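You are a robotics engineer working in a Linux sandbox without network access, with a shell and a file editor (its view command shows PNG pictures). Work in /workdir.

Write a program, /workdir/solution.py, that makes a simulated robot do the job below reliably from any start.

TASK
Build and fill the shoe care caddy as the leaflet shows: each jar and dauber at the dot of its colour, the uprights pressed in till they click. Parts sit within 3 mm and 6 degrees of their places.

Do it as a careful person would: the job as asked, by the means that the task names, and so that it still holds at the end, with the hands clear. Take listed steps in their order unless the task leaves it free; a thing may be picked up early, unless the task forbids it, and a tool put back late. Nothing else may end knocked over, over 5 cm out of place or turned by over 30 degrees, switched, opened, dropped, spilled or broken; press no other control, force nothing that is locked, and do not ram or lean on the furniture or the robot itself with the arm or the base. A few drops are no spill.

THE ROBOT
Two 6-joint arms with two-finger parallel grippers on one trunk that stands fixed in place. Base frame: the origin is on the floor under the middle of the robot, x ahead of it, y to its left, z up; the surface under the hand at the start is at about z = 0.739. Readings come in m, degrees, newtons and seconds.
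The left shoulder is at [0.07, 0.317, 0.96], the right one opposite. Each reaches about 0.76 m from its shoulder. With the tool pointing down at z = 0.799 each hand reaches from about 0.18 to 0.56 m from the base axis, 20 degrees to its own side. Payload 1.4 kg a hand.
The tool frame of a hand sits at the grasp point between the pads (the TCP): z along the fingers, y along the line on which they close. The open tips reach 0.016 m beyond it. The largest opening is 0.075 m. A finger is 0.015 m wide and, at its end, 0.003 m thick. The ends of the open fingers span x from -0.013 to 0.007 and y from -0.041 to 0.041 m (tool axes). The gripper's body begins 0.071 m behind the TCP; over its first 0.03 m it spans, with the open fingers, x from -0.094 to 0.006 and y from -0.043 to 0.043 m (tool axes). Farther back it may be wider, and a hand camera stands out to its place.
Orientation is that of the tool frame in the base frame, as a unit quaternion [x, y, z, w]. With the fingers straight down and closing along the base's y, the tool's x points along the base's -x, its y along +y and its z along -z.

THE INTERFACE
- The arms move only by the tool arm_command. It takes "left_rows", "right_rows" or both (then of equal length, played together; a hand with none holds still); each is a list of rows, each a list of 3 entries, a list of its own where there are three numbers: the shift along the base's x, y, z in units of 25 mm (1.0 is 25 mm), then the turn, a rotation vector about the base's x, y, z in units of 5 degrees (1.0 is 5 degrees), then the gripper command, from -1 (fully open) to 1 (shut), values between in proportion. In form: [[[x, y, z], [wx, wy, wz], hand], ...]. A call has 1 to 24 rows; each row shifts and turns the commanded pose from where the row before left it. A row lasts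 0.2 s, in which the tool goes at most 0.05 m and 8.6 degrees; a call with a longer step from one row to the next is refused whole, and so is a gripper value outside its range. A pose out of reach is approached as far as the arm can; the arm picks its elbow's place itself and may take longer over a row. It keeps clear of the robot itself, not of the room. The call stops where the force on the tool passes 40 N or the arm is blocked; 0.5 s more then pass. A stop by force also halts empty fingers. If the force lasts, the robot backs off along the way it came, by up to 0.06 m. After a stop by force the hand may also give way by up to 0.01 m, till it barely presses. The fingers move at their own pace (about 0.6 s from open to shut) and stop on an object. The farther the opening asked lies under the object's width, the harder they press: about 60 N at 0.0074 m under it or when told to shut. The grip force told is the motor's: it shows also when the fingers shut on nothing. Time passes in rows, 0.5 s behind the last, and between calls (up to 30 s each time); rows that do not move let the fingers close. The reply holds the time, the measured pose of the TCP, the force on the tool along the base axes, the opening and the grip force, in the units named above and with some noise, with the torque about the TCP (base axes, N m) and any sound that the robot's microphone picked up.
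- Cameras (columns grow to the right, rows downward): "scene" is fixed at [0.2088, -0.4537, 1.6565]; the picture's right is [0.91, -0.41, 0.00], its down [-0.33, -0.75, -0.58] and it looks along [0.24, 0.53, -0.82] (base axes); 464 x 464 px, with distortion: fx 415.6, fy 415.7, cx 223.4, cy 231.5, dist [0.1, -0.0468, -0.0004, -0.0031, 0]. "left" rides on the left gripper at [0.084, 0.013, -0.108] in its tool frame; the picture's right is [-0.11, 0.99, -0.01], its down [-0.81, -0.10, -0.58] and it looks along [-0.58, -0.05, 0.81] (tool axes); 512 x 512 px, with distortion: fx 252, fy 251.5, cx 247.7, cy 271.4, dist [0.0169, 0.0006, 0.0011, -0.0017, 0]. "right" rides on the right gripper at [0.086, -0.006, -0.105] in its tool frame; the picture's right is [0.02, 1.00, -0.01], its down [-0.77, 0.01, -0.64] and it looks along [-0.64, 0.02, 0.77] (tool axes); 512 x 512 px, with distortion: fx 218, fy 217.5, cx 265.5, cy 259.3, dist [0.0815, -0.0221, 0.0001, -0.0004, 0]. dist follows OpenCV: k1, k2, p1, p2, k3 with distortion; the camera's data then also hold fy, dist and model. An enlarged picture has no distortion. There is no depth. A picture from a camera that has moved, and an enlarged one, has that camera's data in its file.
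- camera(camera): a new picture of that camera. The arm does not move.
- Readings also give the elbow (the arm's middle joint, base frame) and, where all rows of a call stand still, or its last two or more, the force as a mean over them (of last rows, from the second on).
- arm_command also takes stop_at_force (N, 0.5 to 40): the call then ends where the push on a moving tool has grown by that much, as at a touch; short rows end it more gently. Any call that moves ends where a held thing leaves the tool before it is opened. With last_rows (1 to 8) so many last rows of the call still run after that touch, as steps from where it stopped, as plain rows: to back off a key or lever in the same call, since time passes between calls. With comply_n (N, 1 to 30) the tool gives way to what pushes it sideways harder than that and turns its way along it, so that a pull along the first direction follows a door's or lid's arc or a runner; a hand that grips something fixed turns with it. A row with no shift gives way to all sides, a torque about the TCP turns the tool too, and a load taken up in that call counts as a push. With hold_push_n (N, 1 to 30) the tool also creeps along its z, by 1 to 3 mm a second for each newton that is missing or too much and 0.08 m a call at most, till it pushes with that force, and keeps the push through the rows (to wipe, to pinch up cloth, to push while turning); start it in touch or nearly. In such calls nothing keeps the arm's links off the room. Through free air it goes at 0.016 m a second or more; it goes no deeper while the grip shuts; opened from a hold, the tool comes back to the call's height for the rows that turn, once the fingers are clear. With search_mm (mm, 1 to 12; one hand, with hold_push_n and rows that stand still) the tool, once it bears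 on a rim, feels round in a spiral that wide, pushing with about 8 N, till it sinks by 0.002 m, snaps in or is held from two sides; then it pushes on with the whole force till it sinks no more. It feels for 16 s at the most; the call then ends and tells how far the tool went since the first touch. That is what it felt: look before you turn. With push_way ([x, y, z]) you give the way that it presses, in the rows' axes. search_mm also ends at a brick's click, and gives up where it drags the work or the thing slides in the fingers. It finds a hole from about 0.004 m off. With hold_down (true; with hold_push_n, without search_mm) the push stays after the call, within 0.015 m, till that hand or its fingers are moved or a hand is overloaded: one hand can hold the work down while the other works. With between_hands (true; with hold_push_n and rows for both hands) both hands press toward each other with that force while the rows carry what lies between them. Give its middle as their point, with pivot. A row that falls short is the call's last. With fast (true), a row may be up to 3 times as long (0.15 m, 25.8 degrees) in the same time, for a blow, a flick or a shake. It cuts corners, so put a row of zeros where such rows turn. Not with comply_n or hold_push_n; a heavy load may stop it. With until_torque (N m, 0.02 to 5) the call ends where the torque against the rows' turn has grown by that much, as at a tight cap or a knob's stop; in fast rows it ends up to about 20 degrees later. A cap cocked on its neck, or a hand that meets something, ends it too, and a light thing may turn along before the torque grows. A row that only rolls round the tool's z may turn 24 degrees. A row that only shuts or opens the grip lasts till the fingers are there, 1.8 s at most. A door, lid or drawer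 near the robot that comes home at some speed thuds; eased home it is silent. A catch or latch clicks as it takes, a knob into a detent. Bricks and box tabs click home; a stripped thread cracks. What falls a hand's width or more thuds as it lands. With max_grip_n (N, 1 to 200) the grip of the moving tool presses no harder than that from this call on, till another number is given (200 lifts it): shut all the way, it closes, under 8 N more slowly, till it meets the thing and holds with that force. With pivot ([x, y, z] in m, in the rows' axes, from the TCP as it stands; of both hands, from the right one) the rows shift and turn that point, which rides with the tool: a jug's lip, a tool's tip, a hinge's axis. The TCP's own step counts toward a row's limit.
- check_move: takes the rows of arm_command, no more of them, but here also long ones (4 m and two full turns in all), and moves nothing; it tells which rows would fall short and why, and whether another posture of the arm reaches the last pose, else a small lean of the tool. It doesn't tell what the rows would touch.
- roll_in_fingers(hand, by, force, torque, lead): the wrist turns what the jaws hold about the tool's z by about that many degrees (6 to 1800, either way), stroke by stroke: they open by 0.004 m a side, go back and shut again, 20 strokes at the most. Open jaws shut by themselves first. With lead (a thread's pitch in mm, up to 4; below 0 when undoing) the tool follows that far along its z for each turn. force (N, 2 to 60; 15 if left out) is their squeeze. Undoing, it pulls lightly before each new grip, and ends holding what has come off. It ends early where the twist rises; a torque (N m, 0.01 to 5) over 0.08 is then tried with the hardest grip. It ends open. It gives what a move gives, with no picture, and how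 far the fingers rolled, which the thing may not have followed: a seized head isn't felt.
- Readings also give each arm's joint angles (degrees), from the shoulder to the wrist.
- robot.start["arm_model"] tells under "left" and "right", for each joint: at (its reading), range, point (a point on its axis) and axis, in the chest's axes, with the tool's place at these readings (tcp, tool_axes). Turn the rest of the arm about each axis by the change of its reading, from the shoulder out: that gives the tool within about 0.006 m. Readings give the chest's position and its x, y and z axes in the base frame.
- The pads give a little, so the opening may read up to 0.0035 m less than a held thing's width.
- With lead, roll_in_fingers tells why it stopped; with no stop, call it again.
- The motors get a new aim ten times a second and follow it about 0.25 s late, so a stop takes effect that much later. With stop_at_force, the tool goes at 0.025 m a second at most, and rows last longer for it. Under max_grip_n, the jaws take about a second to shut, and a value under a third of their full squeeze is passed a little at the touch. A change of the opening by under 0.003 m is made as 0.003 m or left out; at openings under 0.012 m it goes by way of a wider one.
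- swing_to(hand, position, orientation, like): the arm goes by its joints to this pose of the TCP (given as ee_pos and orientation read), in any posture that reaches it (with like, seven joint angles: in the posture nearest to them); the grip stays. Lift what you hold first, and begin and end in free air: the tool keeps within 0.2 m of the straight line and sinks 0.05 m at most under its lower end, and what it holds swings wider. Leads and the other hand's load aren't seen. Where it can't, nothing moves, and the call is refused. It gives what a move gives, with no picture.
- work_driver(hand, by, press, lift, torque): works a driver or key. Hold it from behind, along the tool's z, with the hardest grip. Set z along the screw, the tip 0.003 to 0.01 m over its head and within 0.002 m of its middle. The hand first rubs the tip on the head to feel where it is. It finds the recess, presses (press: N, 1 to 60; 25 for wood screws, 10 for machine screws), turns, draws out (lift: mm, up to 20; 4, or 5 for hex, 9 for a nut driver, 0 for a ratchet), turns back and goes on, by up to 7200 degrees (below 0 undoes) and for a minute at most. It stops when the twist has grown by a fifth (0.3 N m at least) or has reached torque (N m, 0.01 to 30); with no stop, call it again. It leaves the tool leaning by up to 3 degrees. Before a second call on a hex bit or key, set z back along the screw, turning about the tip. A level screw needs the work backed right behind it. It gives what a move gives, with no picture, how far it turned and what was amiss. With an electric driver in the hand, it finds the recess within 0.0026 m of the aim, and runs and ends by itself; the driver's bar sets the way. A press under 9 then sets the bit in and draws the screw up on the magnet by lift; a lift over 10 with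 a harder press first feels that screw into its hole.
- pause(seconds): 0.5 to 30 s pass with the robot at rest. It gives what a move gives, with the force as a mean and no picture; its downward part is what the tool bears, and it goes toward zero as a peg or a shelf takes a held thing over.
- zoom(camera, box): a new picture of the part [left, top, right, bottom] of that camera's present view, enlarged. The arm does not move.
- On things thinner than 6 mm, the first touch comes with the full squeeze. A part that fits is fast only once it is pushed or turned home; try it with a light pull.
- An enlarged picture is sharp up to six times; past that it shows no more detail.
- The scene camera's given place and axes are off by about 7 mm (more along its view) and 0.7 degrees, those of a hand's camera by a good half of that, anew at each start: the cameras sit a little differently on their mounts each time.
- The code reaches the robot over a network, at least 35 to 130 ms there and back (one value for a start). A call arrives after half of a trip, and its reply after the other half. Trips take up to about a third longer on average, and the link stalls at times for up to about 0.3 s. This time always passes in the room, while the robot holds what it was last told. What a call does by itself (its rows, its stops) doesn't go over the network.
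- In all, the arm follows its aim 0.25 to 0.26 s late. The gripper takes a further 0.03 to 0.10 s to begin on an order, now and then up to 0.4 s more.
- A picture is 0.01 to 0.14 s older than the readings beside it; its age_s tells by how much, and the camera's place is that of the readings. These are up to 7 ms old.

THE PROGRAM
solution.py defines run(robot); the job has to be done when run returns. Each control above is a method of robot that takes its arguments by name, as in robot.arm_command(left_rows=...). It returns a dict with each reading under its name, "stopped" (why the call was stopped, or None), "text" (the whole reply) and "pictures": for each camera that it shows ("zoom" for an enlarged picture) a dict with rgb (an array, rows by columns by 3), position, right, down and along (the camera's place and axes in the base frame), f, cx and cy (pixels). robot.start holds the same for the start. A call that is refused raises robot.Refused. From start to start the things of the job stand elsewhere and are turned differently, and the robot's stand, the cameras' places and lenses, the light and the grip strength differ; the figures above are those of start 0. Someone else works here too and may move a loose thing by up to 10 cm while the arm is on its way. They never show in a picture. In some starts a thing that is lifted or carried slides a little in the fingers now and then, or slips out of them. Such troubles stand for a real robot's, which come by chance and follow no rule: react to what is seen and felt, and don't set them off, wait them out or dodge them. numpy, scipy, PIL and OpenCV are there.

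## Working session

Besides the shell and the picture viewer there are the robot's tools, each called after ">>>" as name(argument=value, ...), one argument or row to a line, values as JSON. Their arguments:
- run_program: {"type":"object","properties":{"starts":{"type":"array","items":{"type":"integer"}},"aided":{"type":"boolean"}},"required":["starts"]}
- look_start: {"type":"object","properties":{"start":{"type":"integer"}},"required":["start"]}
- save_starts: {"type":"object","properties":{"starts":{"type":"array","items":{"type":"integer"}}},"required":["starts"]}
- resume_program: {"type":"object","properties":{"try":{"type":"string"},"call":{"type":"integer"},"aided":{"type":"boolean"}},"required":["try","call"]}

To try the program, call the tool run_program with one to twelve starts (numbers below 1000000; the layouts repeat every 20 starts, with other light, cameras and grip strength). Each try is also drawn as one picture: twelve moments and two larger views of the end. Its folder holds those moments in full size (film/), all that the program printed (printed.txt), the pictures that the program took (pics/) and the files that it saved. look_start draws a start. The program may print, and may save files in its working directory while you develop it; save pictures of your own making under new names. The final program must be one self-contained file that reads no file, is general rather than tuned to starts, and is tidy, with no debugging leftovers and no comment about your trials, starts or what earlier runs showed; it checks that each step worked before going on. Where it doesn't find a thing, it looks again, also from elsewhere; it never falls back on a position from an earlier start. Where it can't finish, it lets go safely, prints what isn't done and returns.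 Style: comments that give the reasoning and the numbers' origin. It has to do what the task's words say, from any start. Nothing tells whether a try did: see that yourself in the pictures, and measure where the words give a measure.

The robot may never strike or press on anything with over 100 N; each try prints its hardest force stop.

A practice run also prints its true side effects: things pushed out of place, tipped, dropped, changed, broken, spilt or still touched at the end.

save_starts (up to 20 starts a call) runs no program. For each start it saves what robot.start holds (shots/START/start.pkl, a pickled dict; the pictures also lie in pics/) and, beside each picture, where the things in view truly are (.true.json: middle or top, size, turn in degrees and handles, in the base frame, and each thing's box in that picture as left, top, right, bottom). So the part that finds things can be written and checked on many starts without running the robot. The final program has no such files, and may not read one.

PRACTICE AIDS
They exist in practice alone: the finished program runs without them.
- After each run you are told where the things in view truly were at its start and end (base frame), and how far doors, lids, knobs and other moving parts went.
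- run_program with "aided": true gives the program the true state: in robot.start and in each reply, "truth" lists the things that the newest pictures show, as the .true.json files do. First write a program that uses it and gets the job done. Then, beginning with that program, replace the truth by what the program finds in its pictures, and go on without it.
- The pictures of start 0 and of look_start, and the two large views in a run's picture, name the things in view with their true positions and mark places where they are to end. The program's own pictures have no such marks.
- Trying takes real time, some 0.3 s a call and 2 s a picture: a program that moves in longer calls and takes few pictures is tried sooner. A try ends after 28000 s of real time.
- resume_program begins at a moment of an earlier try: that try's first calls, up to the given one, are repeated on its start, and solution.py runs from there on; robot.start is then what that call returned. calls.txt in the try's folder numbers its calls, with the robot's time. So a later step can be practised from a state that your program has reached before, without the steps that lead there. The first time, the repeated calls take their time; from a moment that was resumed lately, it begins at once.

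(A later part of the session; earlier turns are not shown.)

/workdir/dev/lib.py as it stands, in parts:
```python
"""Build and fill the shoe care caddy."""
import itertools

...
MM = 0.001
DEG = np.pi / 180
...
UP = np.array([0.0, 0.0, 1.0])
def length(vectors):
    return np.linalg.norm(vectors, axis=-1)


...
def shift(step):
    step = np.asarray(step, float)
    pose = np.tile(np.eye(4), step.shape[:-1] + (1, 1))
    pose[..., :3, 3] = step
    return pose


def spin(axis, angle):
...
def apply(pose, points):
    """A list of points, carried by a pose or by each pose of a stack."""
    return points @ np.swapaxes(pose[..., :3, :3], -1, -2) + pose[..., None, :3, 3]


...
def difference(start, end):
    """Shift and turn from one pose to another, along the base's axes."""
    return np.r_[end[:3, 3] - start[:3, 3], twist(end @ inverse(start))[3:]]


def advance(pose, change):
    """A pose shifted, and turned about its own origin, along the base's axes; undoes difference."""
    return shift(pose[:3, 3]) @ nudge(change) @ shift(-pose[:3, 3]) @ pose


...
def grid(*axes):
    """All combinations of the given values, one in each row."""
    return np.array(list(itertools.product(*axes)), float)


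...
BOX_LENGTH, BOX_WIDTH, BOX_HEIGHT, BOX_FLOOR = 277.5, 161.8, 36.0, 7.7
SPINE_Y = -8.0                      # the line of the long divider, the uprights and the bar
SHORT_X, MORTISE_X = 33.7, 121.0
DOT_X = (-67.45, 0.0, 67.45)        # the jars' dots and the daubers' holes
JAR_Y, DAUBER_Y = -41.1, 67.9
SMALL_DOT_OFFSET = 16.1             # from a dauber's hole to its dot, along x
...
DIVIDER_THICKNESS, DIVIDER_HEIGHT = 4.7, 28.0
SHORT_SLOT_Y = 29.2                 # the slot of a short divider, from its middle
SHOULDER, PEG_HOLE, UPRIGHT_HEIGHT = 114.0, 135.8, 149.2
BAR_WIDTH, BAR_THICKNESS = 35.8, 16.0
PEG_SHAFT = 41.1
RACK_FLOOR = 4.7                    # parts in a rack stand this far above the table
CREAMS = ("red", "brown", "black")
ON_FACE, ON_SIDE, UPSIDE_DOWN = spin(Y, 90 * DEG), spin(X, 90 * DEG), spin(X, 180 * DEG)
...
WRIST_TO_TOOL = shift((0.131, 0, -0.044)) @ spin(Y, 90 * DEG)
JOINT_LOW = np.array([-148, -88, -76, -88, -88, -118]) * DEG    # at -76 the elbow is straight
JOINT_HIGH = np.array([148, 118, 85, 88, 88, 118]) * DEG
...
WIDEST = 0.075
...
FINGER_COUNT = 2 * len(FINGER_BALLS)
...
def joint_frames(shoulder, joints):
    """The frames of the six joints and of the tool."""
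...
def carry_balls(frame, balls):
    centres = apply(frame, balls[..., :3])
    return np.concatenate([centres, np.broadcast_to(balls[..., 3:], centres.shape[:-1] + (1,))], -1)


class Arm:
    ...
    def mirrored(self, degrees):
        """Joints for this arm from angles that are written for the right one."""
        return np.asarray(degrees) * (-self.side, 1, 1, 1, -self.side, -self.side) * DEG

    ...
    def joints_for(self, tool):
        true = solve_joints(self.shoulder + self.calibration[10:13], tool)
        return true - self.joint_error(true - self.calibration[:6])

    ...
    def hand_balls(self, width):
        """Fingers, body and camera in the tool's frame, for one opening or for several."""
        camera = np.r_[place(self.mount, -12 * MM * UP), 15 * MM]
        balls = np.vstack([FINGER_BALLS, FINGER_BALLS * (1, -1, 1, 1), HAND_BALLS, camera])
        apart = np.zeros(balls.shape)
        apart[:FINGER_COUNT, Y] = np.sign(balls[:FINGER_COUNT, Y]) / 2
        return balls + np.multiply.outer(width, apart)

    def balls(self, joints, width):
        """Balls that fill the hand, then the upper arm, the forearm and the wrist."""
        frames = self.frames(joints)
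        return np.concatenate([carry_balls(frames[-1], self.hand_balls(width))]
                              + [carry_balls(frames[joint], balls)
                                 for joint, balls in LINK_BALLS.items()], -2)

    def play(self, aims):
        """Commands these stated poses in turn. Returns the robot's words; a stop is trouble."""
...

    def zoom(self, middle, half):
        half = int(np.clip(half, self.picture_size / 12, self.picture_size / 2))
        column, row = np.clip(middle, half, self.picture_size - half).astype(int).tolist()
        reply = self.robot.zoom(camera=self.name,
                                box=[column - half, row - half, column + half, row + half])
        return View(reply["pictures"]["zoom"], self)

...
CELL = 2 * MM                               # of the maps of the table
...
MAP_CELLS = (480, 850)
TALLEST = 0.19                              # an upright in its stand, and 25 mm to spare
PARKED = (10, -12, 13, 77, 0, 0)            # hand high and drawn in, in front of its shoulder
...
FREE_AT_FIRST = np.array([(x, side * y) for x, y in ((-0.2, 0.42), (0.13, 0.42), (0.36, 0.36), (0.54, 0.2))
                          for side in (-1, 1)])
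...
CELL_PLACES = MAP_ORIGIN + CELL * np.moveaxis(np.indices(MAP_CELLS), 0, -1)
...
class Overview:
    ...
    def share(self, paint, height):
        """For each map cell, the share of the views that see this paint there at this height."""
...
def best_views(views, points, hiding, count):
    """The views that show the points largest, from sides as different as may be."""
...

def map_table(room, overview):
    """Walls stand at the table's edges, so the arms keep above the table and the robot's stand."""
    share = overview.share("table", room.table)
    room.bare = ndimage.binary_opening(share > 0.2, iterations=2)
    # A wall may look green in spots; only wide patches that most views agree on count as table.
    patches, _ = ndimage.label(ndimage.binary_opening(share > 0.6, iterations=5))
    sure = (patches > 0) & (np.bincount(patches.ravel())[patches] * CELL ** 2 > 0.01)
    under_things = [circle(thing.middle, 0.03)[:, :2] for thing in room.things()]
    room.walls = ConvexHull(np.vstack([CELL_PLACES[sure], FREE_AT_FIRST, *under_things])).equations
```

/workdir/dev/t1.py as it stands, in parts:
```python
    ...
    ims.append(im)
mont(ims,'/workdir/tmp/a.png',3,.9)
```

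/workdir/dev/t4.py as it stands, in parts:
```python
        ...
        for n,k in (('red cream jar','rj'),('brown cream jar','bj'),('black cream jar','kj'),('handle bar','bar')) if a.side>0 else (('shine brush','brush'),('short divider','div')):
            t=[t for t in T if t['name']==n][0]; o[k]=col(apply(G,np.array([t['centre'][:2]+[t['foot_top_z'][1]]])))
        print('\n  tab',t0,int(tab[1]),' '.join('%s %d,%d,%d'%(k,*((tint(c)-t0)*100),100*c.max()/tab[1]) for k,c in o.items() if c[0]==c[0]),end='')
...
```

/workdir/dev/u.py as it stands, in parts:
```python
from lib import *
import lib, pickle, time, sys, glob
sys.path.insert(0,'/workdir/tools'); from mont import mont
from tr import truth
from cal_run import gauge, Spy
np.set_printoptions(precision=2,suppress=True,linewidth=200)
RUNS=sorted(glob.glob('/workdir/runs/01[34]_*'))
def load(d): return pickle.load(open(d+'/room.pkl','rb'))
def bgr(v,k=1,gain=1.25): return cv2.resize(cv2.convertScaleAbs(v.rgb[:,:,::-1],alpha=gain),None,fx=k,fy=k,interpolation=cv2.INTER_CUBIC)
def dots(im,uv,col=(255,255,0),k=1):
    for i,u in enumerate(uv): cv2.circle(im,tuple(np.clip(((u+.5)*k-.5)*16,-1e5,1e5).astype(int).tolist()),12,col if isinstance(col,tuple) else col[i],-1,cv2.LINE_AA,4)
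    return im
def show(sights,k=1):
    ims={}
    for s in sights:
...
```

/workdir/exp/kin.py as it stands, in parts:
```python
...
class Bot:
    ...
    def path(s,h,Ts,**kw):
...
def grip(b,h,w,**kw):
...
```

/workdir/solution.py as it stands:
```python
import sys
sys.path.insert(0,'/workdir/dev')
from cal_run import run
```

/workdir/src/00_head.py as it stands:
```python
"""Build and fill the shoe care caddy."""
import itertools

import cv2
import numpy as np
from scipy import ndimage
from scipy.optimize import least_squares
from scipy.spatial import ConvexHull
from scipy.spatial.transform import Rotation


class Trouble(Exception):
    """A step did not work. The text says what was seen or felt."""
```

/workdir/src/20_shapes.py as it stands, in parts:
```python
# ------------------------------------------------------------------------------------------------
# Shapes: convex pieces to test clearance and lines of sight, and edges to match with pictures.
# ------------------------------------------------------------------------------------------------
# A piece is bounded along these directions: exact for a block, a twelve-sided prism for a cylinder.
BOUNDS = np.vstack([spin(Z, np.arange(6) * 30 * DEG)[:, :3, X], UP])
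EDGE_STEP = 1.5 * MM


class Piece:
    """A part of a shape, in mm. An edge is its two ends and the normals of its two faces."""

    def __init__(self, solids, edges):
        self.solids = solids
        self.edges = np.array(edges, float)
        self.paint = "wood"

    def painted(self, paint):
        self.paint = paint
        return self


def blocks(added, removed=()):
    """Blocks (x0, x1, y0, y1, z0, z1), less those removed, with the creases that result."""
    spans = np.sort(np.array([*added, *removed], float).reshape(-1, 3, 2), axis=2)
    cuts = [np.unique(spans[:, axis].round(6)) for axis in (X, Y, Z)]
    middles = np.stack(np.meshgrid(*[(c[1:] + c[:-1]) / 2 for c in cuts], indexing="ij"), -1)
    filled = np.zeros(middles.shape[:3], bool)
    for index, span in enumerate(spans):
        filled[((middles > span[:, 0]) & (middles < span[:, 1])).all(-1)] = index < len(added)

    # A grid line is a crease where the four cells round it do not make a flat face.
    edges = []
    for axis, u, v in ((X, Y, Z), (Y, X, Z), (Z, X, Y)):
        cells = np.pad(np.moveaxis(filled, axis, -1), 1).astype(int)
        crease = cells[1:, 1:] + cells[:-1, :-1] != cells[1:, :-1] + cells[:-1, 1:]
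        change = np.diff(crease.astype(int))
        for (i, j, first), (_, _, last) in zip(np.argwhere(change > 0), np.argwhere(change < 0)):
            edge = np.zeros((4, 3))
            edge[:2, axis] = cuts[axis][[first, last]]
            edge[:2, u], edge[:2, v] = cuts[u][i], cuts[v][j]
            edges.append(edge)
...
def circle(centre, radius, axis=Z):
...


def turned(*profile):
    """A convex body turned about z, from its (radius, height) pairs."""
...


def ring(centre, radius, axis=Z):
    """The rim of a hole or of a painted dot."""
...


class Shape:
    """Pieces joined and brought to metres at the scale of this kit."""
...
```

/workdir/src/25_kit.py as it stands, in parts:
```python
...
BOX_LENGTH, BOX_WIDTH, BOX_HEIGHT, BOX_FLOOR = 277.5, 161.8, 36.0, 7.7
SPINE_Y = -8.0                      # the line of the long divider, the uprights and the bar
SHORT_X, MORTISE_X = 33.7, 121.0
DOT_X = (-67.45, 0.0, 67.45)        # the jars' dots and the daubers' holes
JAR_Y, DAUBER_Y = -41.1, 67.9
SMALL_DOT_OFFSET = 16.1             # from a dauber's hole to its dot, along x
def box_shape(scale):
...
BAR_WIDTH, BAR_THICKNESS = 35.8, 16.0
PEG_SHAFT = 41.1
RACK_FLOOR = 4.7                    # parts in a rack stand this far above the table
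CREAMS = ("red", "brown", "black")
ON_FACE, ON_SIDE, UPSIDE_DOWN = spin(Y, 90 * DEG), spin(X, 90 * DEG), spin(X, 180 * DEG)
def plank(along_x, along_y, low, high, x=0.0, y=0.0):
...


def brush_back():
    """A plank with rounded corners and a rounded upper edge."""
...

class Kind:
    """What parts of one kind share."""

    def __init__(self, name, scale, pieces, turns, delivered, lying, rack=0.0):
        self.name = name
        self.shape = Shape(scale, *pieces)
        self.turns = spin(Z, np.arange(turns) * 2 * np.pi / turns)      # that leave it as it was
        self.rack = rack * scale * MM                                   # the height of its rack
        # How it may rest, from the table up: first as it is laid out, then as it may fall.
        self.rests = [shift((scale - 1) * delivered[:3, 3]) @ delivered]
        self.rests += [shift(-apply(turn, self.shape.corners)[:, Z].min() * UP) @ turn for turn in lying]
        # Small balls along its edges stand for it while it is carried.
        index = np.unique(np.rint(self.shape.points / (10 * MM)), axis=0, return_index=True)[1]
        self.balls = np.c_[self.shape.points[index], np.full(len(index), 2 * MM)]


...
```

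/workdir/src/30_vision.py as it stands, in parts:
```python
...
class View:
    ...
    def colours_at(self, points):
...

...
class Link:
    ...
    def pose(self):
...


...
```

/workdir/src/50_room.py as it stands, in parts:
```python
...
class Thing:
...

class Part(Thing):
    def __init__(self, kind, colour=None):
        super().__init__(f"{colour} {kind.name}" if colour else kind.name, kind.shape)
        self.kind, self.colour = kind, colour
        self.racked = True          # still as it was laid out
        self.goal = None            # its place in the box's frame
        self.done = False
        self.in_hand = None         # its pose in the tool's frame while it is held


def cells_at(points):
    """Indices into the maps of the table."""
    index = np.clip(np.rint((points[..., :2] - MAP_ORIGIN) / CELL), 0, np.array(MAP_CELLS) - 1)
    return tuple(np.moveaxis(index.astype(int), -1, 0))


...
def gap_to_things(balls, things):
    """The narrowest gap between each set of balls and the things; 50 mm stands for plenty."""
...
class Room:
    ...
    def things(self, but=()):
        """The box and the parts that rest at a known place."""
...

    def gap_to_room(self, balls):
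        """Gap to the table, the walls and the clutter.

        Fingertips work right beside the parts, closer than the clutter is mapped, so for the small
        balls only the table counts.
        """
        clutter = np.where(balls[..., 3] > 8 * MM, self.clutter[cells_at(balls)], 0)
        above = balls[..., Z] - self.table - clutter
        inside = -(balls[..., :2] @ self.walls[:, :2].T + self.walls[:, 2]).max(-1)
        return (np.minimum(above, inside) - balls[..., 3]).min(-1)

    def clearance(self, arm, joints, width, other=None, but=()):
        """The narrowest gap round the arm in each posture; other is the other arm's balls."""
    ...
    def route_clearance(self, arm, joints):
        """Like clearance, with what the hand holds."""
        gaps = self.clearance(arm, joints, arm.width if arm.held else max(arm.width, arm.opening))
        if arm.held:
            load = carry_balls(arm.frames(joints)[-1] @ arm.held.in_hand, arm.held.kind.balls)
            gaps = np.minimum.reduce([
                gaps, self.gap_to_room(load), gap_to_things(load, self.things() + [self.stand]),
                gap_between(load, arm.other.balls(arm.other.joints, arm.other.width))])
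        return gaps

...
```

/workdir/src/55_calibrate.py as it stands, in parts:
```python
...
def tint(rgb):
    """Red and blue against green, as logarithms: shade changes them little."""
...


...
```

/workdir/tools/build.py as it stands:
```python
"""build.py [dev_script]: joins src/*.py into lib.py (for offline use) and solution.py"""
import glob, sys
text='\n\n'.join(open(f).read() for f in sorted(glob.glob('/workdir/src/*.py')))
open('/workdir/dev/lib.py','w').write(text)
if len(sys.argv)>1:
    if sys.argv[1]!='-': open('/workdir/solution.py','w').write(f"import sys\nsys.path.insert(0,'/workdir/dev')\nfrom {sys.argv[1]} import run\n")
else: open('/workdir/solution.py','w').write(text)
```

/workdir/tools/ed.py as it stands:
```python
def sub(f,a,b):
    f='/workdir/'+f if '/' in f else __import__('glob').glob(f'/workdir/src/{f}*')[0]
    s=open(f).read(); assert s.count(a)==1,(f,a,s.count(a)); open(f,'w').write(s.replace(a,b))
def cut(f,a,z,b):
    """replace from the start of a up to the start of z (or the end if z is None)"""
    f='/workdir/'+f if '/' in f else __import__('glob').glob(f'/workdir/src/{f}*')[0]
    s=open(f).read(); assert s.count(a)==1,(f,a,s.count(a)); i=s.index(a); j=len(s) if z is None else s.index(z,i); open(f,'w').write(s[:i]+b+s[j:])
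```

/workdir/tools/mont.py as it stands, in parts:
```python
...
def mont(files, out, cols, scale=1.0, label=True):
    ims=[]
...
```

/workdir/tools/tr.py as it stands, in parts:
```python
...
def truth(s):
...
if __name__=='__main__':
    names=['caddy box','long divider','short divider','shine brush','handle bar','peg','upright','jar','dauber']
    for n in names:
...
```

```bash
cd /workdir && cat > tools/plans.py <<'E'
import sys, cv2, numpy as np; sys.path.insert(0,'/workdir/tools')
from tr import truth
from mont import mont
ims=[]
K=300
def px(p): return (int((0.8-p[1])*K),int((0.9-p[0])*K))
for s in range(20):
    im=np.full((int(.9*K),int(1.45*K),3),235,np.uint8)
    for y in(.3,-.3):
        cv2.circle(im,px((.06,y)),3,(0,0,0),-1); cv2.circle(im,px((.06,y)),int(.49*K),(190,190,190),1)
    for t in truth(s):
        n=t['name']; c=np.array(t['centre'][:2]); a=np.radians(t.get('yaw',0)); R=np.array([[np.cos(a),-np.sin(a)],[np.sin(a),np.cos(a)]]); h=np.array(t['size'][:2])/2
        col={'box':(0,140,200),'divider':(0,150,0),'brush':(40,60,100),'bar':(200,0,200),'peg':(255,0,0),'upright':(0,0,0),'jar':(0,0,255),'dauber':(150,100,255)}.get(n.split()[-1],(150,150,150))
        P=np.array([px(c+R@(h*k)) for k in((1,1),(1,-1),(-1,-1),(-1,1))]); cv2.polylines(im,[P],True,col,1,cv2.LINE_AA)
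        if n=='caddy box': cv2.line(im,tuple(P[0].tolist()),tuple(P[3].tolist()),col,3)
    cv2.putText(im,str(s),(5,20),0,.6,(0,0,0),2); cv2.rectangle(im,(0,0),im.shape[1::-1],(0,0,0),1); ims.append(im)
mont(ims,'/workdir/tmp/a.png',4)
E
python tools/plans.py
```

```text
(no output)
```

View /workdir/tmp/a.png

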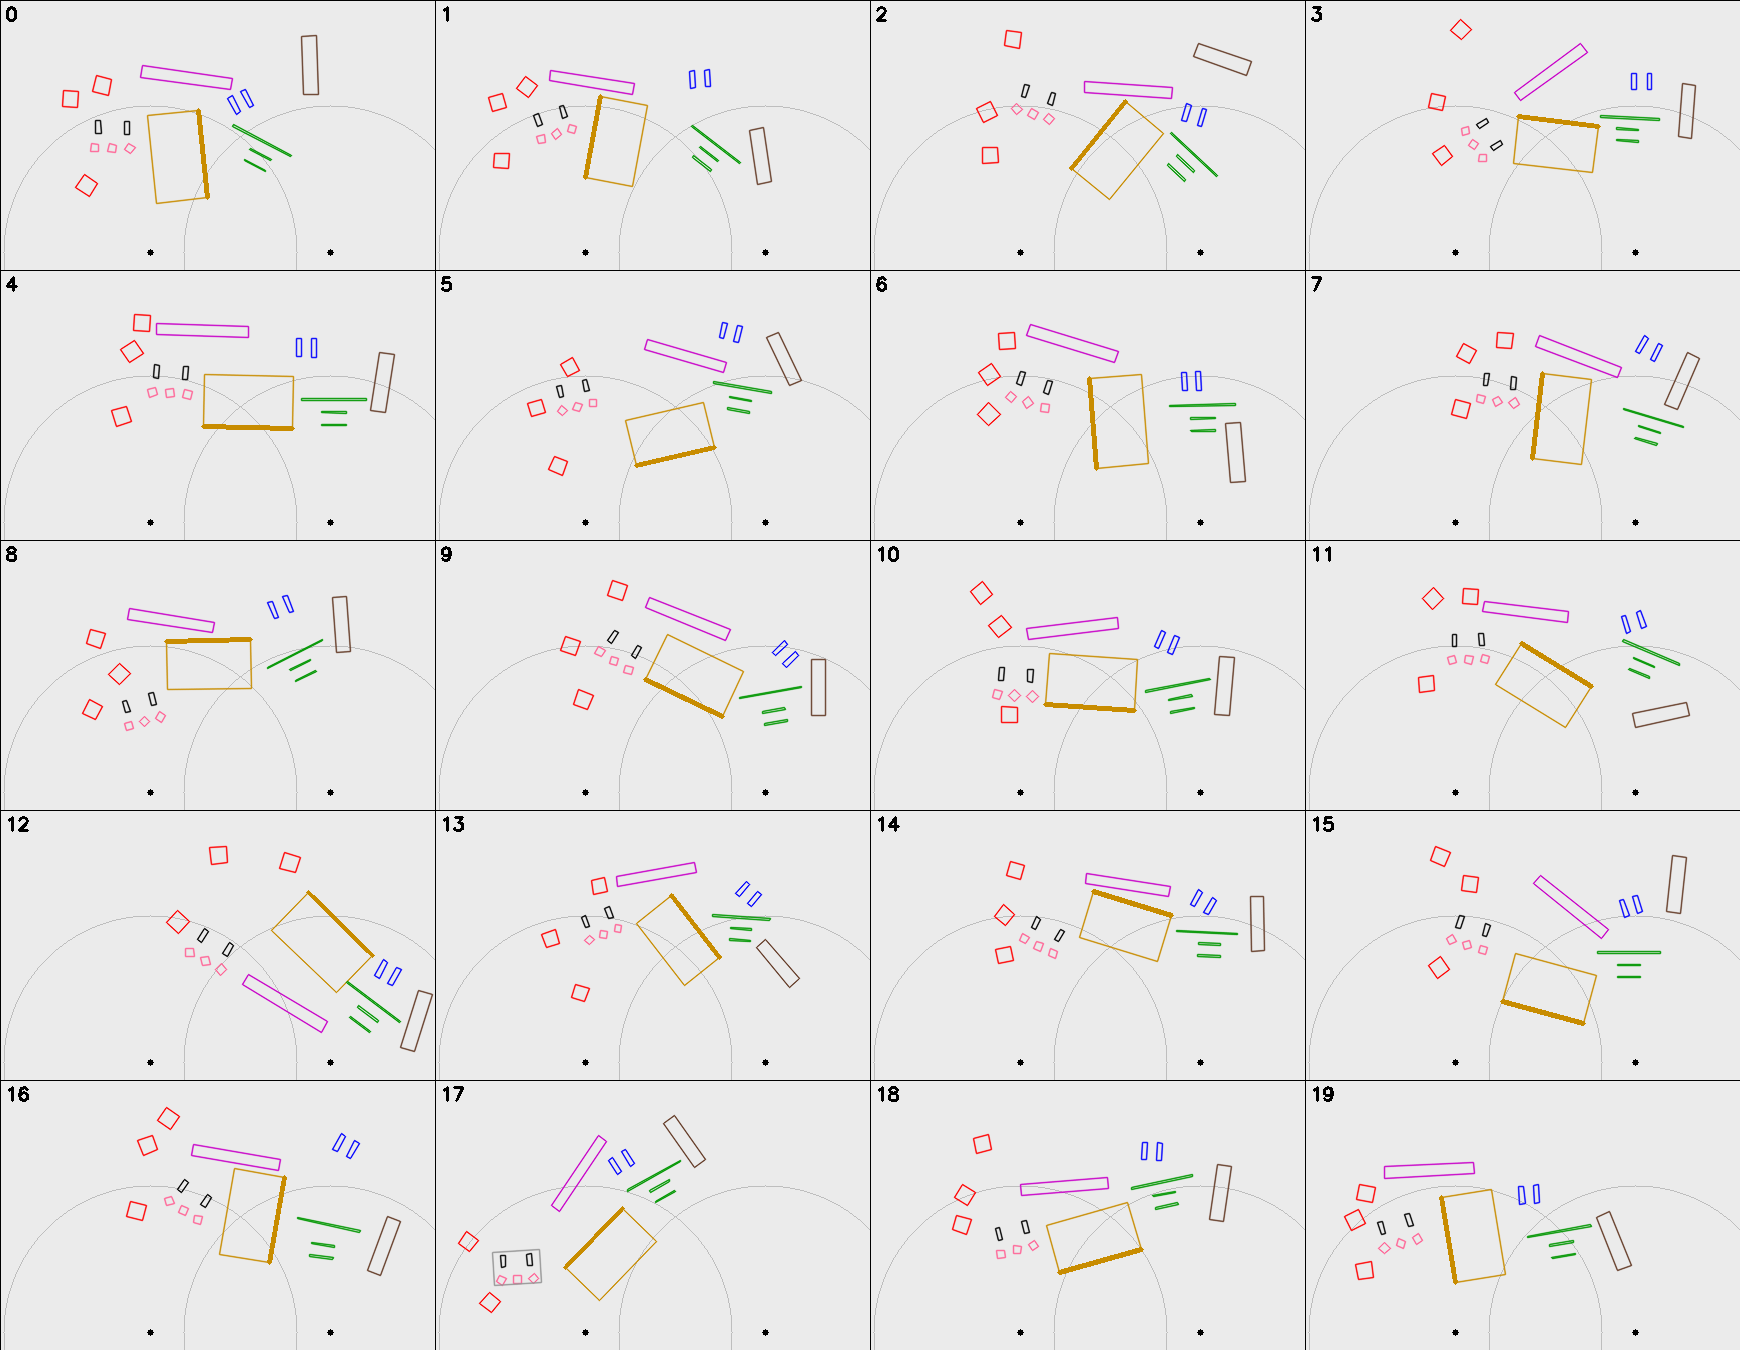

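```bash
cd /workdir && python - <<'E'
import sys; sys.path.insert(0,'tools')
from ed import *
cut('25','class Kind:',None,'''GRIP = np.dtype([("pose", float, (4, 4)), ("width", float), ("cost", float)])
PAD, TIP = 8.0, 16.0                # the middle of the pads' ends and the tips, beyond the TCP


def pinches(points, width, yaws=(0,), lean=60, roll=0, depth=PAD, cost=0.0, scale=1.0):
    """Tool poses in a part's frame that close on these points, along y at a yaw of 0.

    The tool leans about the closing line and rolls across it by up to so many degrees. The first
    point is the best one.
    """
    index, *angles = grid(range(len(points)), yaws, np.linspace(-roll, roll, roll // 12 * 2 + 1),
                          np.linspace(-lean, lean, lean // 7 * 2 + 1)).T
    yaw, roll, lean = np.array(angles) * DEG
    grips = np.zeros(len(index), GRIP)
    grips["pose"] = (shift(np.array(points)[index.astype(int)] * scale * MM) @ spin(Z, yaw)
                     @ spin(X, roll) @ spin(Y, np.pi + lean) @ shift(-depth * MM * UP))
    grips["width"] = width * scale * MM
    grips["cost"] = cost + length(np.subtract(points, points[0]))[index.astype(int)] / 40
    return grips


class Kind:
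    """What parts of one kind share. Lengths are given in mm at the nominal scale.

    turns: how many turns about z leave it as it was; laid_out: its pose over the table at first;
    fallen: the other ways in which it can lie; rack: the height of its rack; grips: to carry it;
    holds: to slide it on the table; entry: how far it goes into its seat; play: how far off the
    middle it may be and still go in.
    """

    def __init__(self, name, scale, shape, turns, grips, entry=BOX_HEIGHT - BOX_FLOOR, play=2.0,
                 laid_out=np.eye(4), fallen=(), rack=0.0, holds=()):
        self.name, self.shape = name, shape
        self.turns = spin(Z, np.arange(turns) * 2 * np.pi / turns)
        self.grips, self.holds = (np.concatenate([np.zeros(0, GRIP), *each]) for each in (grips, holds))
        self.entry, self.play, self.rack = np.array([entry, play, rack]) * scale * MM
        self.rests = [shift((scale - 1) * laid_out[:3, 3]) @ laid_out]
        self.rests += [shift(-apply(turn, shape.corners)[:, Z].min() * UP) @ turn for turn in fallen]
        # Small balls along its edges stand for it while it is moved.
        index = np.unique(np.rint(shape.points / (10 * MM)), axis=0, return_index=True)[1]
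        self.balls = np.c_[shape.points[index], np.full(len(index), 2 * MM)]


def kinds_of_parts(scale):
    pinch = functools.partial(pinches, scale=scale)
    # Shut fingertips that bear on a flat top draw a thing near that the jaws cannot reach round.
    bear_on = functools.partial(pinch, width=0, yaws=range(0, 180, 30), lean=28, roll=72, depth=TIP)
    level, racked = np.eye(4), shift(RACK_FLOOR * MM * UP)
    on_head = spin(X, 87 * DEG)         # a stick with a head lies on both, a little off level
    kinds = {}

    def add(name, pieces, **facts):
        kinds[name] = Kind(name, scale, Shape(scale, *pieces), **facts)

    kinds["box"] = Kind("box", scale, box_shape(scale), turns=1, grips=[], holds=[
        pinch([(x, DAUBER_Y, 22) for x in (-20, 30)], 25.8, (0, 180)),
        pinch([(x, -75.9, 22) for x in (0, -60, 60)], 10, (0, 180)),
        pinch([(x, y, 22) for x in (-118.7, 118.7) for y in (28, -44)], 40, (90, 270))])
    add("long divider",
        [blocks([plank(204.9, DIVIDER_THICKNESS, 0, DIVIDER_HEIGHT)],
                [plank(6.2, DIVIDER_THICKNESS, 13.5, DIVIDER_HEIGHT, x=x) for x in (-SHORT_X, SHORT_X)])],
        turns=2, play=0.8, laid_out=racked, rack=15, fallen=[level, ON_SIDE],
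        grips=[pinch([(x, 0, 21) for x in (0, -55, 55)], DIVIDER_THICKNESS)])
    add("short divider",
        [blocks([plank(DIVIDER_THICKNESS, 75.6, 0, DIVIDER_HEIGHT)],
                [plank(DIVIDER_THICKNESS, 6.2, 0, 14.5, y=SHORT_SLOT_Y)])],
        turns=1, play=0.75, laid_out=racked, rack=15, fallen=[level, ON_FACE],
        grips=[pinch([(0, 0, 21)], DIVIDER_THICKNESS, (90, 270))])
    add("brush",
        [blocks([plank(171, 38, 0, 23.7)]).painted("black"), brush_back().painted("dark wood")],
        turns=2, fallen=[ON_SIDE, UPSIDE_DOWN],
        grips=[pinch([(x, 0, 36) for x in (0, -25, 25)], 45.5)],
        holds=[bear_on([(x, 0, 44.3) for x in (0, -40, 40)])])
    add("jar",
        [turned((22.8, 0), (23.7, 2.6)).painted("cream"),
         turned((23.7, 2.6), (23.7, 25.5)).painted(None),
         turned((25, 25.5), (25, 42.8), (23.4, 45.5)).painted("cream")],
        turns=24, fallen=[ON_SIDE, UPSIDE_DOWN],
        grips=[pinch([(0, 0, 37)], 50)],
        holds=[pinch([(0, 0, z) for z in (36, 28)], 54, lean=70, roll=36, depth=12)])
    add("dauber",
        [turned((4.2, 0), (5, 1.2), (5, 60)),
         turned((6, 60), (12.5, 65.6), (12.5, 79.8)).painted("cream"),
         turned((10.6, 79.8), (10.3, 97)).painted("cream")],
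        turns=24, play=0.8, laid_out=racked, rack=26, fallen=[on_head],
        grips=[pinch([(0, 0, 71)], 25)])
    add("upright",
        [blocks([plank(15.7, 39.7, 0, SHOULDER), plank(15.7, 19.7, SHOULDER, UPRIGHT_HEIGHT)]),
         *[ring((0, y, PEG_HOLE), 4.3, Y) for y in (-9.85, 9.85)]],
        turns=2, play=0.5, laid_out=racked, rack=26, fallen=[level, ON_FACE, ON_SIDE],
        grips=[pinch([(0, 0, 125)], 15.7, [90]), pinch([(0, 0, 130)], 19.7, cost=0.2)])
    add("bar",
        [blocks([plank(285.6, BAR_WIDTH, 0, BAR_THICKNESS)],
                [plank(17.3, 21.2, 0, BAR_THICKNESS, x=x) for x in (-MORTISE_X, MORTISE_X)])],
        turns=2, entry=UPRIGHT_HEIGHT - SHOULDER, play=0.75, fallen=[ON_SIDE],
        grips=[pinch([(x, 0, 11) for x in (0, -25, 25)], BAR_WIDTH)],
        holds=[bear_on([(x, 0, BAR_THICKNESS) for x in (0, -40, 40)])])
    add("peg",
        [turned((2.6, 0), (4, 4.1), (4, PEG_SHAFT)),
         turned((8, PEG_SHAFT), (8, 55.3), (6.6, 56.7)).painted("blue")],
        turns=24, entry=31.5, play=1.2, laid_out=shift(11.8 * MM * UP) @ ON_SIDE, rack=6,
        fallen=[on_head, UPSIDE_DOWN], grips=[pinch([(0, 0, 50)], 16, lean=126, depth=11)])
    return kinds
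''')
sub('00','import itertools','import functools\nimport itertools')
sub('40','[-148, -88, -76, -88, -88, -118]) * DEG    # at -76 the elbow is straight','[-148, -88, -68, -88, -88, -118]) * DEG    # at -76 the elbow is straight')
sub('40','''    def zoom(self, middle, half):''','''    def glide(self, tool, step=8 * MM):
        """Goes straight to a pose, a step in each row.

        The command keeps the lead that it has over the reading. That makes up for sag and friction,
        so each repeat comes closer.
        """
        change = difference(self.stated_tool, joint_frames(self.shoulder, self.joints_for(tool))[-1])
        count = int(max(length(change[:3]) / step, length(change[3:]) / (4 * DEG))) + 1
        return self.play([advance(self.aim, change * (row + 1) / count) for row in range(count)])

    def settle(self, tool, tolerance=0.8 * MM):
        for _ in range(5):
            if length(difference(self.tool, tool) * (1, 1, 1, 0.05, 0.05, 0.05)) < tolerance:
                break
            self.glide(tool)

    def set_jaws(self, opening):
        self.opening = min(opening, WIDEST)
        self.play([self.aim])

    def zoom(self, middle, half):''')
sub('50','''    def gap_to_room(self, balls):
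        """Gap to the table, the walls and the clutter.

        Fingertips work right beside the parts, closer than the clutter is mapped, so for the small
        balls only the table counts.
        """
        clutter = np.where(balls[..., 3] > 8 * MM, self.clutter[cells_at(balls)], 0)''','''    def gap_to_room(self, balls, small=8 * MM):
        """Gap to the table, the walls and the clutter.

        Fingertips work right beside the parts, closer than the clutter is mapped, so for their small
        balls only the table counts.
        """
        clutter = np.where(balls[..., 3] > small, self.clutter[cells_at(balls)], 0)''')
sub('50','gaps, self.gap_to_room(load), gap','gaps, self.gap_to_room(load, 0), gap')
cut('60','def map_table',None,'''def find_walls(room, overview):
    """Walls stand at the table's edges, so the arms keep above the table and the robot's stand."""
    # A wall may look green in spots; only wide patches that most views agree on count as table.
    patches, _ = ndimage.label(ndimage.binary_opening(overview.share("table", room.table) > 0.6,
                                                      iterations=5))
    sure = (patches > 0) & (np.bincount(patches.ravel())[patches] * CELL ** 2 > 0.01)
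    top = np.vstack([CELL_PLACES[sure], *[circle(thing.middle, 0.06)[:, :2] for thing in room.things()]])
    room.table_edges = ConvexHull(top).equations
    room.walls = ConvexHull(np.vstack([top, FREE_AT_FIRST])).equations


def footprints(things, margin):
    """The map cells that lie under these things or within the margin of them."""
    outside = np.ones(MAP_CELLS, np.uint8)
    for thing in things:
        rows, columns = cells_at(thing.corners)
        cv2.fillConvexPoly(outside, cv2.convexHull(np.c_[columns, rows].astype(np.int32)), 0)
    return cv2.distanceTransform(outside, cv2.DIST_L2, 5) <= margin / CELL


def map_clutter(room, overview):
    """Whatever is neither bare table nor a part of the kit is in the way."""
    racked = [part for part in room.things() if part.racked and part.kind.rack]
    bare = ndimage.binary_opening(overview.share("table", room.table) > 0.2, iterations=2)
    # Few views reach the table right beside a part, and specks of a few cells are shadows.
    room.bare = ndimage.binary_closing(bare | footprints(room.things(but=racked), 15 * MM), iterations=3)
    # Heights are not seen. Rods and boards lie under 35 mm; a wide patch may be the standing leaflet.
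    heights = np.minimum(35 * MM + ndimage.distance_transform_edt(~room.bare) * CELL, TALLEST)
    for part in sorted(racked, key=lambda part: part.kind.rack):
        heights[footprints([part], 45 * MM)] = part.kind.rack
    room.clutter = ndimage.maximum_filter(heights * ~room.bare, 5)
''')
open('src/65_plan.py','w').write('''# ------------------------------------------------------------------------------------------------
# Planning: which hand takes a part, and how. Costs have no unit; 1 is about what a tool that leans
# by 45 degrees costs, and what cannot be done costs infinity.
# ------------------------------------------------------------------------------------------------
BACKED_OFF = shift(-45 * MM * UP)           # along the tool, before a grip and after it
LIFT = 45 * MM * UP                         # clears the deepest rack with room to spare
HOVER = 20 * MM                             # over its seat, where a carried part arrives
TAKING_GAP, LEAVING_GAP = 7 * MM, 3 * MM    # between each open jaw and the part
REGRIP_COST = 3.0

Leg = collections.namedtuple("Leg", "arm grip start end")


def posture_costs(room, arm, tools, openings, but=None):
    """What it costs to pass through all the tool poses along the first axis.

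    Obstacles count only if a list of those things that do not count is given.
    """
    joints = arm.joints_for(tools)
    spare = arm.room(joints).min(0)
    lean = np.arccos(np.clip(-tools[0, ..., Z, Z], -1, 1))
    costs = np.where(spare > 2 * DEG, 6 * DEG / np.maximum(spare, DEG) + (lean / (45 * DEG)) ** 2, np.inf)
    within = np.isfinite(costs)
    if but is not None and within.any():
        parked = arm.other.balls(arm.other.mirrored(PARKED), 0)[FINGER_COUNT:]
        gaps = room.clearance(arm, joints[:, within], np.broadcast_to(openings, costs.shape)[within],
                              parked, but).min(0)
        costs[within] += np.where(gaps > 0, 3 * MM / (np.abs(gaps) + 2 * MM), np.inf)
    return costs


class Stop:
    """A pose at which a part is taken or left, with the cost of that for each arm and each grip."""

    def __init__(self, room, part, grips, pose, way_out, gap, but=None):
        self.poses = pose @ part.kind.turns
        tools = self.poses[:, None] @ grips["pose"]
        tools = np.stack([tools, shift(way_out) @ tools, tools @ BACKED_OFF])
        costs = np.array([posture_costs(room, arm, tools, grips["width"] + 2 * gap, but)
                          for arm in room.arms])
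        self.costs, self.best_turn = costs.min(1), costs.argmin(1)

    def pose_for(self, choice):
        """Of the poses that look alike, the one that suits this arm and grip best."""
        return self.poses[self.best_turn[choice]]


def seat_stop(room, part, grips, box_pose, but=None):
    seat = box_pose @ part.goal
    return Stop(room, part, grips, seat, seat[:3, Z] * (part.kind.entry + HOVER), LEAVING_GAP, but)


def grip_costs(room, part, grips):
    """The grips' own costs for each arm; the hand's body and camera must keep off the part."""
    own = [Thing(part.name, part.shape, np.eye(4))]
    gaps = np.array([gap_to_things(carry_balls(grips["pose"], arm.hand_balls(0)[FINGER_COUNT:]), own)
                     for arm in room.arms])
    return np.where(gaps > 4 * MM, grips["cost"], np.inf)


def cheapest(costs):
    return np.unravel_index(np.argmin(costs), costs.shape)


def free_space(room, but):
    """For each map cell, how far it is from the nearest thing, clutter or edge of the table."""
    return ndimage.distance_transform_edt(room.bare & ~footprints(room.things(but) + [room.stand], 0)) * CELL


def space_round(space, part, poses):
    return space[cells_at(apply(poses, part.kind.balls[:, :3]))].min(-1)
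''')
cut('50','class Part(Thing):','def cells_at','''class Part(Thing):
    def __init__(self, kind, colour=None, goal=None):
        super().__init__(f"{colour} {kind.name}" if colour else kind.name, kind.shape)
        self.kind, self.colour = kind, colour
        self.goal = goal            # its place in the box's frame
        self.racked = True          # still as it was laid out
        self.done = False
        self.in_hand = None         # its pose in the tool's frame while it is held


''')
open('src/80_job.py','w').write('''# ------------------------------------------------------------------------------------------------
# The job.
# ------------------------------------------------------------------------------------------------
def dot_colours(room, views, dots):
    """The creams' names for three dots: red, brown and black are ever less red, in any light."""
    redness = []
    for dot in dots:
        points = apply(room.box.pose, circle(dot, 2.0) * room.scale * MM)
        redness.append(np.median([tint(view.colours_at(points))[:, 0]
                                  for view in best_views(views, points + MM * UP, [room.box], 5)]))
    return [CREAMS[rank] for rank in np.argsort(np.argsort(redness)[::-1])]


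def list_parts(room, views):
    """The parts in the leaflet's order, each with its place in the box."""
    kinds = kinds_of_parts(room.scale)
    pose, room.box = room.box.pose, Part(kinds["box"])
    room.box.pose = pose
    jars = dot_colours(room, views, [(x, JAR_Y, BOX_FLOOR) for x in DOT_X])
    daubers = dot_colours(room, views, [(x + SMALL_DOT_OFFSET, DAUBER_Y, BOX_HEIGHT) for x in DOT_X])

    def part(name, x, y, z=0.0, colour=None, turn=np.eye(4)):
        return Part(kinds[name], colour, shift(np.array([x, y, BOX_FLOOR + z]) * room.scale * MM) @ turn)

    ends = (-MORTISE_X, MORTISE_X)
    return [part("long divider", 0, SPINE_Y),
            *[part("short divider", x, SPINE_Y - SHORT_SLOT_Y) for x in (-SHORT_X, SHORT_X)],
            part("brush", 0, BRUSH_Y),
            *[part("jar", x, JAR_Y, colour=colour) for x, colour in zip(DOT_X, jars)],
            *[part("dauber", x, DAUBER_Y, colour=colour) for x, colour in zip(DOT_X, daubers)],
            *[part("upright", x, SPINE_Y) for x in ends],
            part("bar", 0, SPINE_Y, SHOULDER),
            *[part("peg", x, SPINE_Y + PEG_TIP_Y, PEG_HOLE, turn=ON_SIDE) for x in ends]]
''')
sub('25','JAR_Y, DAUBER_Y = -41.1, 67.9','JAR_Y, BRUSH_Y, DAUBER_Y = -41.1, 24.8, 67.9')
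sub('25','PEG_SHAFT = 41.1\n','PEG_SHAFT = 41.1\nPEG_TIP_Y = 21.7                    # beyond the spine; the head is then 1.5 mm short of the bar\n')
E
cat > dev/syn.py <<'E'
"""rooms made from the true layouts, without pictures"""
from u import *
class Dummy:
    def __init__(s,n): s.start=pickle.load(open(f'/workdir/shots/{n}/start.pkl','rb'))
def true_pose(part,t):
    R=spin(Z,t['yaw']*DEG)@(ON_SIDE if part.kind.name=='peg' else np.eye(4))
    return shift(t['centre'])@R@shift(-part.shape.middle)
def assign(room,T,G=np.eye(4)):
    T=list(T)
    for p in room.parts:
        for t in T:
            if t['name'].endswith(p.kind.name) and (p.colour or '') in t['name']: p.pose=G@true_pose(p,t); T.remove(t); break
def synth(n):
    room=Room(Dummy(n)); T=truth(n); b=T[[t['name'] for t in T].index('caddy box')]
    room.scale=b['size'][0]/.2775; room.table=b['foot_top_z'][0]; room.box.pose=shift(b['centre'][:2]+[room.table])@spin(Z,b['yaw']*DEG)
    dc=lib.dot_colours; lib.dot_colours=lambda *a:CREAMS[::-1]; room.parts=list_parts(room,[]); lib.dot_colours=dc; assign(room,T)
    room.walls=ConvexHull(grid((-1,1.2),(-1,1))).equations; room.clutter[:]=0
    for p in room.things():
        if p.kind.rack and p.kind.name!='long divider': room.clutter[footprints([p],.03 if p.kind.name!='peg' else .01)]=p.kind.rack
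    room.bare=(room.clutter==0)&(CELL_PLACES[...,0]>.16)
    for a in room.arms: a.joints=a.mirrored(PARKED); a.stated_tool=joint_frames(a.shoulder,a.joints)[-1]
    return room
E
cat > dev/t7.py <<'E'
from syn import *
for n in range(20):
    room=synth(n); t0=time.time(); out=[]
    room.box.pose=shift((.3,.03,room.table))@spin(Z,-90*DEG)
    for p in room.parts:
        if p.pose is None: continue
        g=p.kind.grips; gc=grip_costs(room,p,g)
        a=Stop(room,p,g,p.pose,LIFT,TAKING_GAP,[p,room.box]).costs+gc
        b=seat_stop(room,p,g,room.box.pose,[q for q in room.parts if not q.done]).costs
        c=a+b; k=cheapest(c)
        out.append(p.kind.name[:2]+('%s%.1f'%('LR'[k[0]],c[k]) if np.isfinite(c[k]) else '-- ' if np.isfinite(a.min()+b.min()) else 'PICK' if np.isfinite(b.min()) else 'SEAT'))
        p.pose=room.box.pose@p.goal; p.done=True
    print(n,*out,'%.0fs'%(time.time()-t0))
E
python tools/build.py - && cd dev && python t7.py
```

```text
Traceback (most recent call last):
  File "/workdir/dev/t7.py", line 1, in <module>
    from syn import *
  File "/workdir/dev/syn.py", line 2, in <module>
    from u import *
  File "/workdir/dev/u.py", line 1, in <module>
    from lib import *
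  File "/workdir/dev/lib.py", line 1379, in <module>
    Leg = collections.namedtuple("Leg", "arm grip start end")
          ^^^^^^^^^^^
NameError: name 'collections' is not defined. Did you forget to import 'collections'?
```

```bash
cd /workdir && sed -i 's/^import functools/import collections\nimport functools/' src/00_head.py && python tools/build.py - && cd dev && python t7.py
```

```text
0 loR0.7 shL1.1 shL1.2 brR2.6 jaL1.9 jaL1.9 jaL0.8 daL0.8 daL0.7 daL0.9 upL0.8 upL1.5 baPICK peL1.7 peR1.7 2s
1 loR0.7 shL1.0 shR1.1 brR1.3 jaL2.0 jaL2.0 jaL0.9 daL0.9 daL0.8 daL0.8 upL0.8 upL1.3 baPICK peR2.6 peR2.2 2s
2 loR0.7 shR1.8 sh--  brPICK jaL0.8 ja--  jaL0.9 daL0.8 daL0.8 daL0.9 upL1.2 upL1.5 baR4.3 peR1.5 peR1.2 2s
3 loR0.8 shR0.9 shR0.9 brR1.5 jaL0.9 jaL1.1 jaPICK daL0.8 daL0.7 daL0.7 upL0.8 upL1.0 baL4.5 peR1.9 peR1.8 2s
4 loR0.7 shR1.2 shR1.1 brR1.3 jaL0.8 jaL1.8 jaL3.3 daL0.8 daL0.9 daL0.9 upL1.0 upL2.0 baPICK peR2.5 peR1.8 2s
5 loR0.8 shR1.2 shR1.1 brR1.9 jaL1.3 jaL0.9 jaL1.0 daL0.8 daL0.8 daL0.9 upL0.7 upL1.0 baR3.8 pe--  peR2.6 2s
6 loR0.7 shR0.9 shR0.8 brR1.2 jaL1.0 jaL0.8 jaL2.3 daL0.8 daL0.7 daL0.9 upL0.9 upL2.0 baPICK peR2.1 peR1.3 2s
7 loR0.7 shR1.0 shR0.9 brR1.4 jaL0.9 jaL3.1 jaL1.7 daL0.8 daL0.8 daL0.9 upL0.9 upL1.5 baR3.0 peR2.2 peR1.7 2s
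8 loR0.8 shR0.9 shR0.9 brR1.8 jaL1.4 jaL0.9 jaL0.9 daL0.7 daL0.7 daL0.8 upL0.6 upL1.2 baPICK peR2.9 peR2.6 2s
9 loR0.7 shR0.9 shR0.8 brR1.3 jaL5.5 jaL1.0 jaL0.9 daL0.9 daL0.9 daL0.9 upL1.1 upL1.4 baR4.0 peR1.4 peR1.2 2s
10 loR0.7 shR1.2 shR1.1 brR1.2 jaL1.6 jaL1.2 jaL3.9 daL0.7 daL0.8 daL0.9 upL0.7 upL1.5 baL3.6 peR2.2 peR1.3 2s
11 loR0.8 shR1.2 shR1.1 brR1.3 jaL0.9 jaL3.2 jaL3.3 daL0.8 daL0.9 daL0.9 upL0.9 upL1.3 baPICK peR1.8 peR1.8 2s
12 loR0.7 sh--  shR1.2 brR1.2 jaL0.9 jaR4.0 jaPICK daL0.7 daL1.1 daR1.1 upL0.8 upR1.3 baR2.4 peR2.1 peR1.2 2s
13 loR0.8 shR1.0 shR1.0 brR1.4 jaL1.0 jaL0.9 jaL2.6 daL0.7 daL0.8 daL0.9 upL0.8 upL1.1 baPICK peR2.2 peR1.8 2s
14 loR0.7 shR0.9 shR0.8 brR1.5 jaL0.9 jaL2.9 jaL1.0 daL0.9 daL0.7 daL0.8 upL0.8 upL1.1 baPICK peR1.7 peR1.4 2s
15 loR0.7 shR1.2 shR1.1 brR2.6 jaL0.8 jaL2.1 ja--  daL0.8 daL0.9 daL0.8 upL0.8 upL1.3 baR1.8 peR1.5 peR1.4 2s
16 loR0.7 shR1.0 shR0.9 brR1.2 jaL0.9 jaL2.5 ja--  daL0.7 daL0.8 daL0.9 upL1.0 upL1.6 baPICK peR2.7 peR2.3 2s
17 loL1.6 sh--  sh--  brR4.2 jaL1.0 jaL0.9 daL0.6 daL0.9 daL0.8 upL0.6 upL1.1 baL1.5 peL1.9 peL2.4 2s
18 loR1.0 shR1.1 shR1.1 brR1.3 jaL2.9 jaL0.9 jaL1.0 daL0.8 daL0.7 daL0.8 upL0.6 upL1.3 baL1.2 peR3.0 peR2.3 2s
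19 loR0.7 shR2.4 shR1.9 brR1.2 jaL1.0 jaL1.6 jaL0.9 daL0.8 daL0.7 daL0.9 upL0.8 upL1.5 baPICK peL1.4 peL1.8 2s
```

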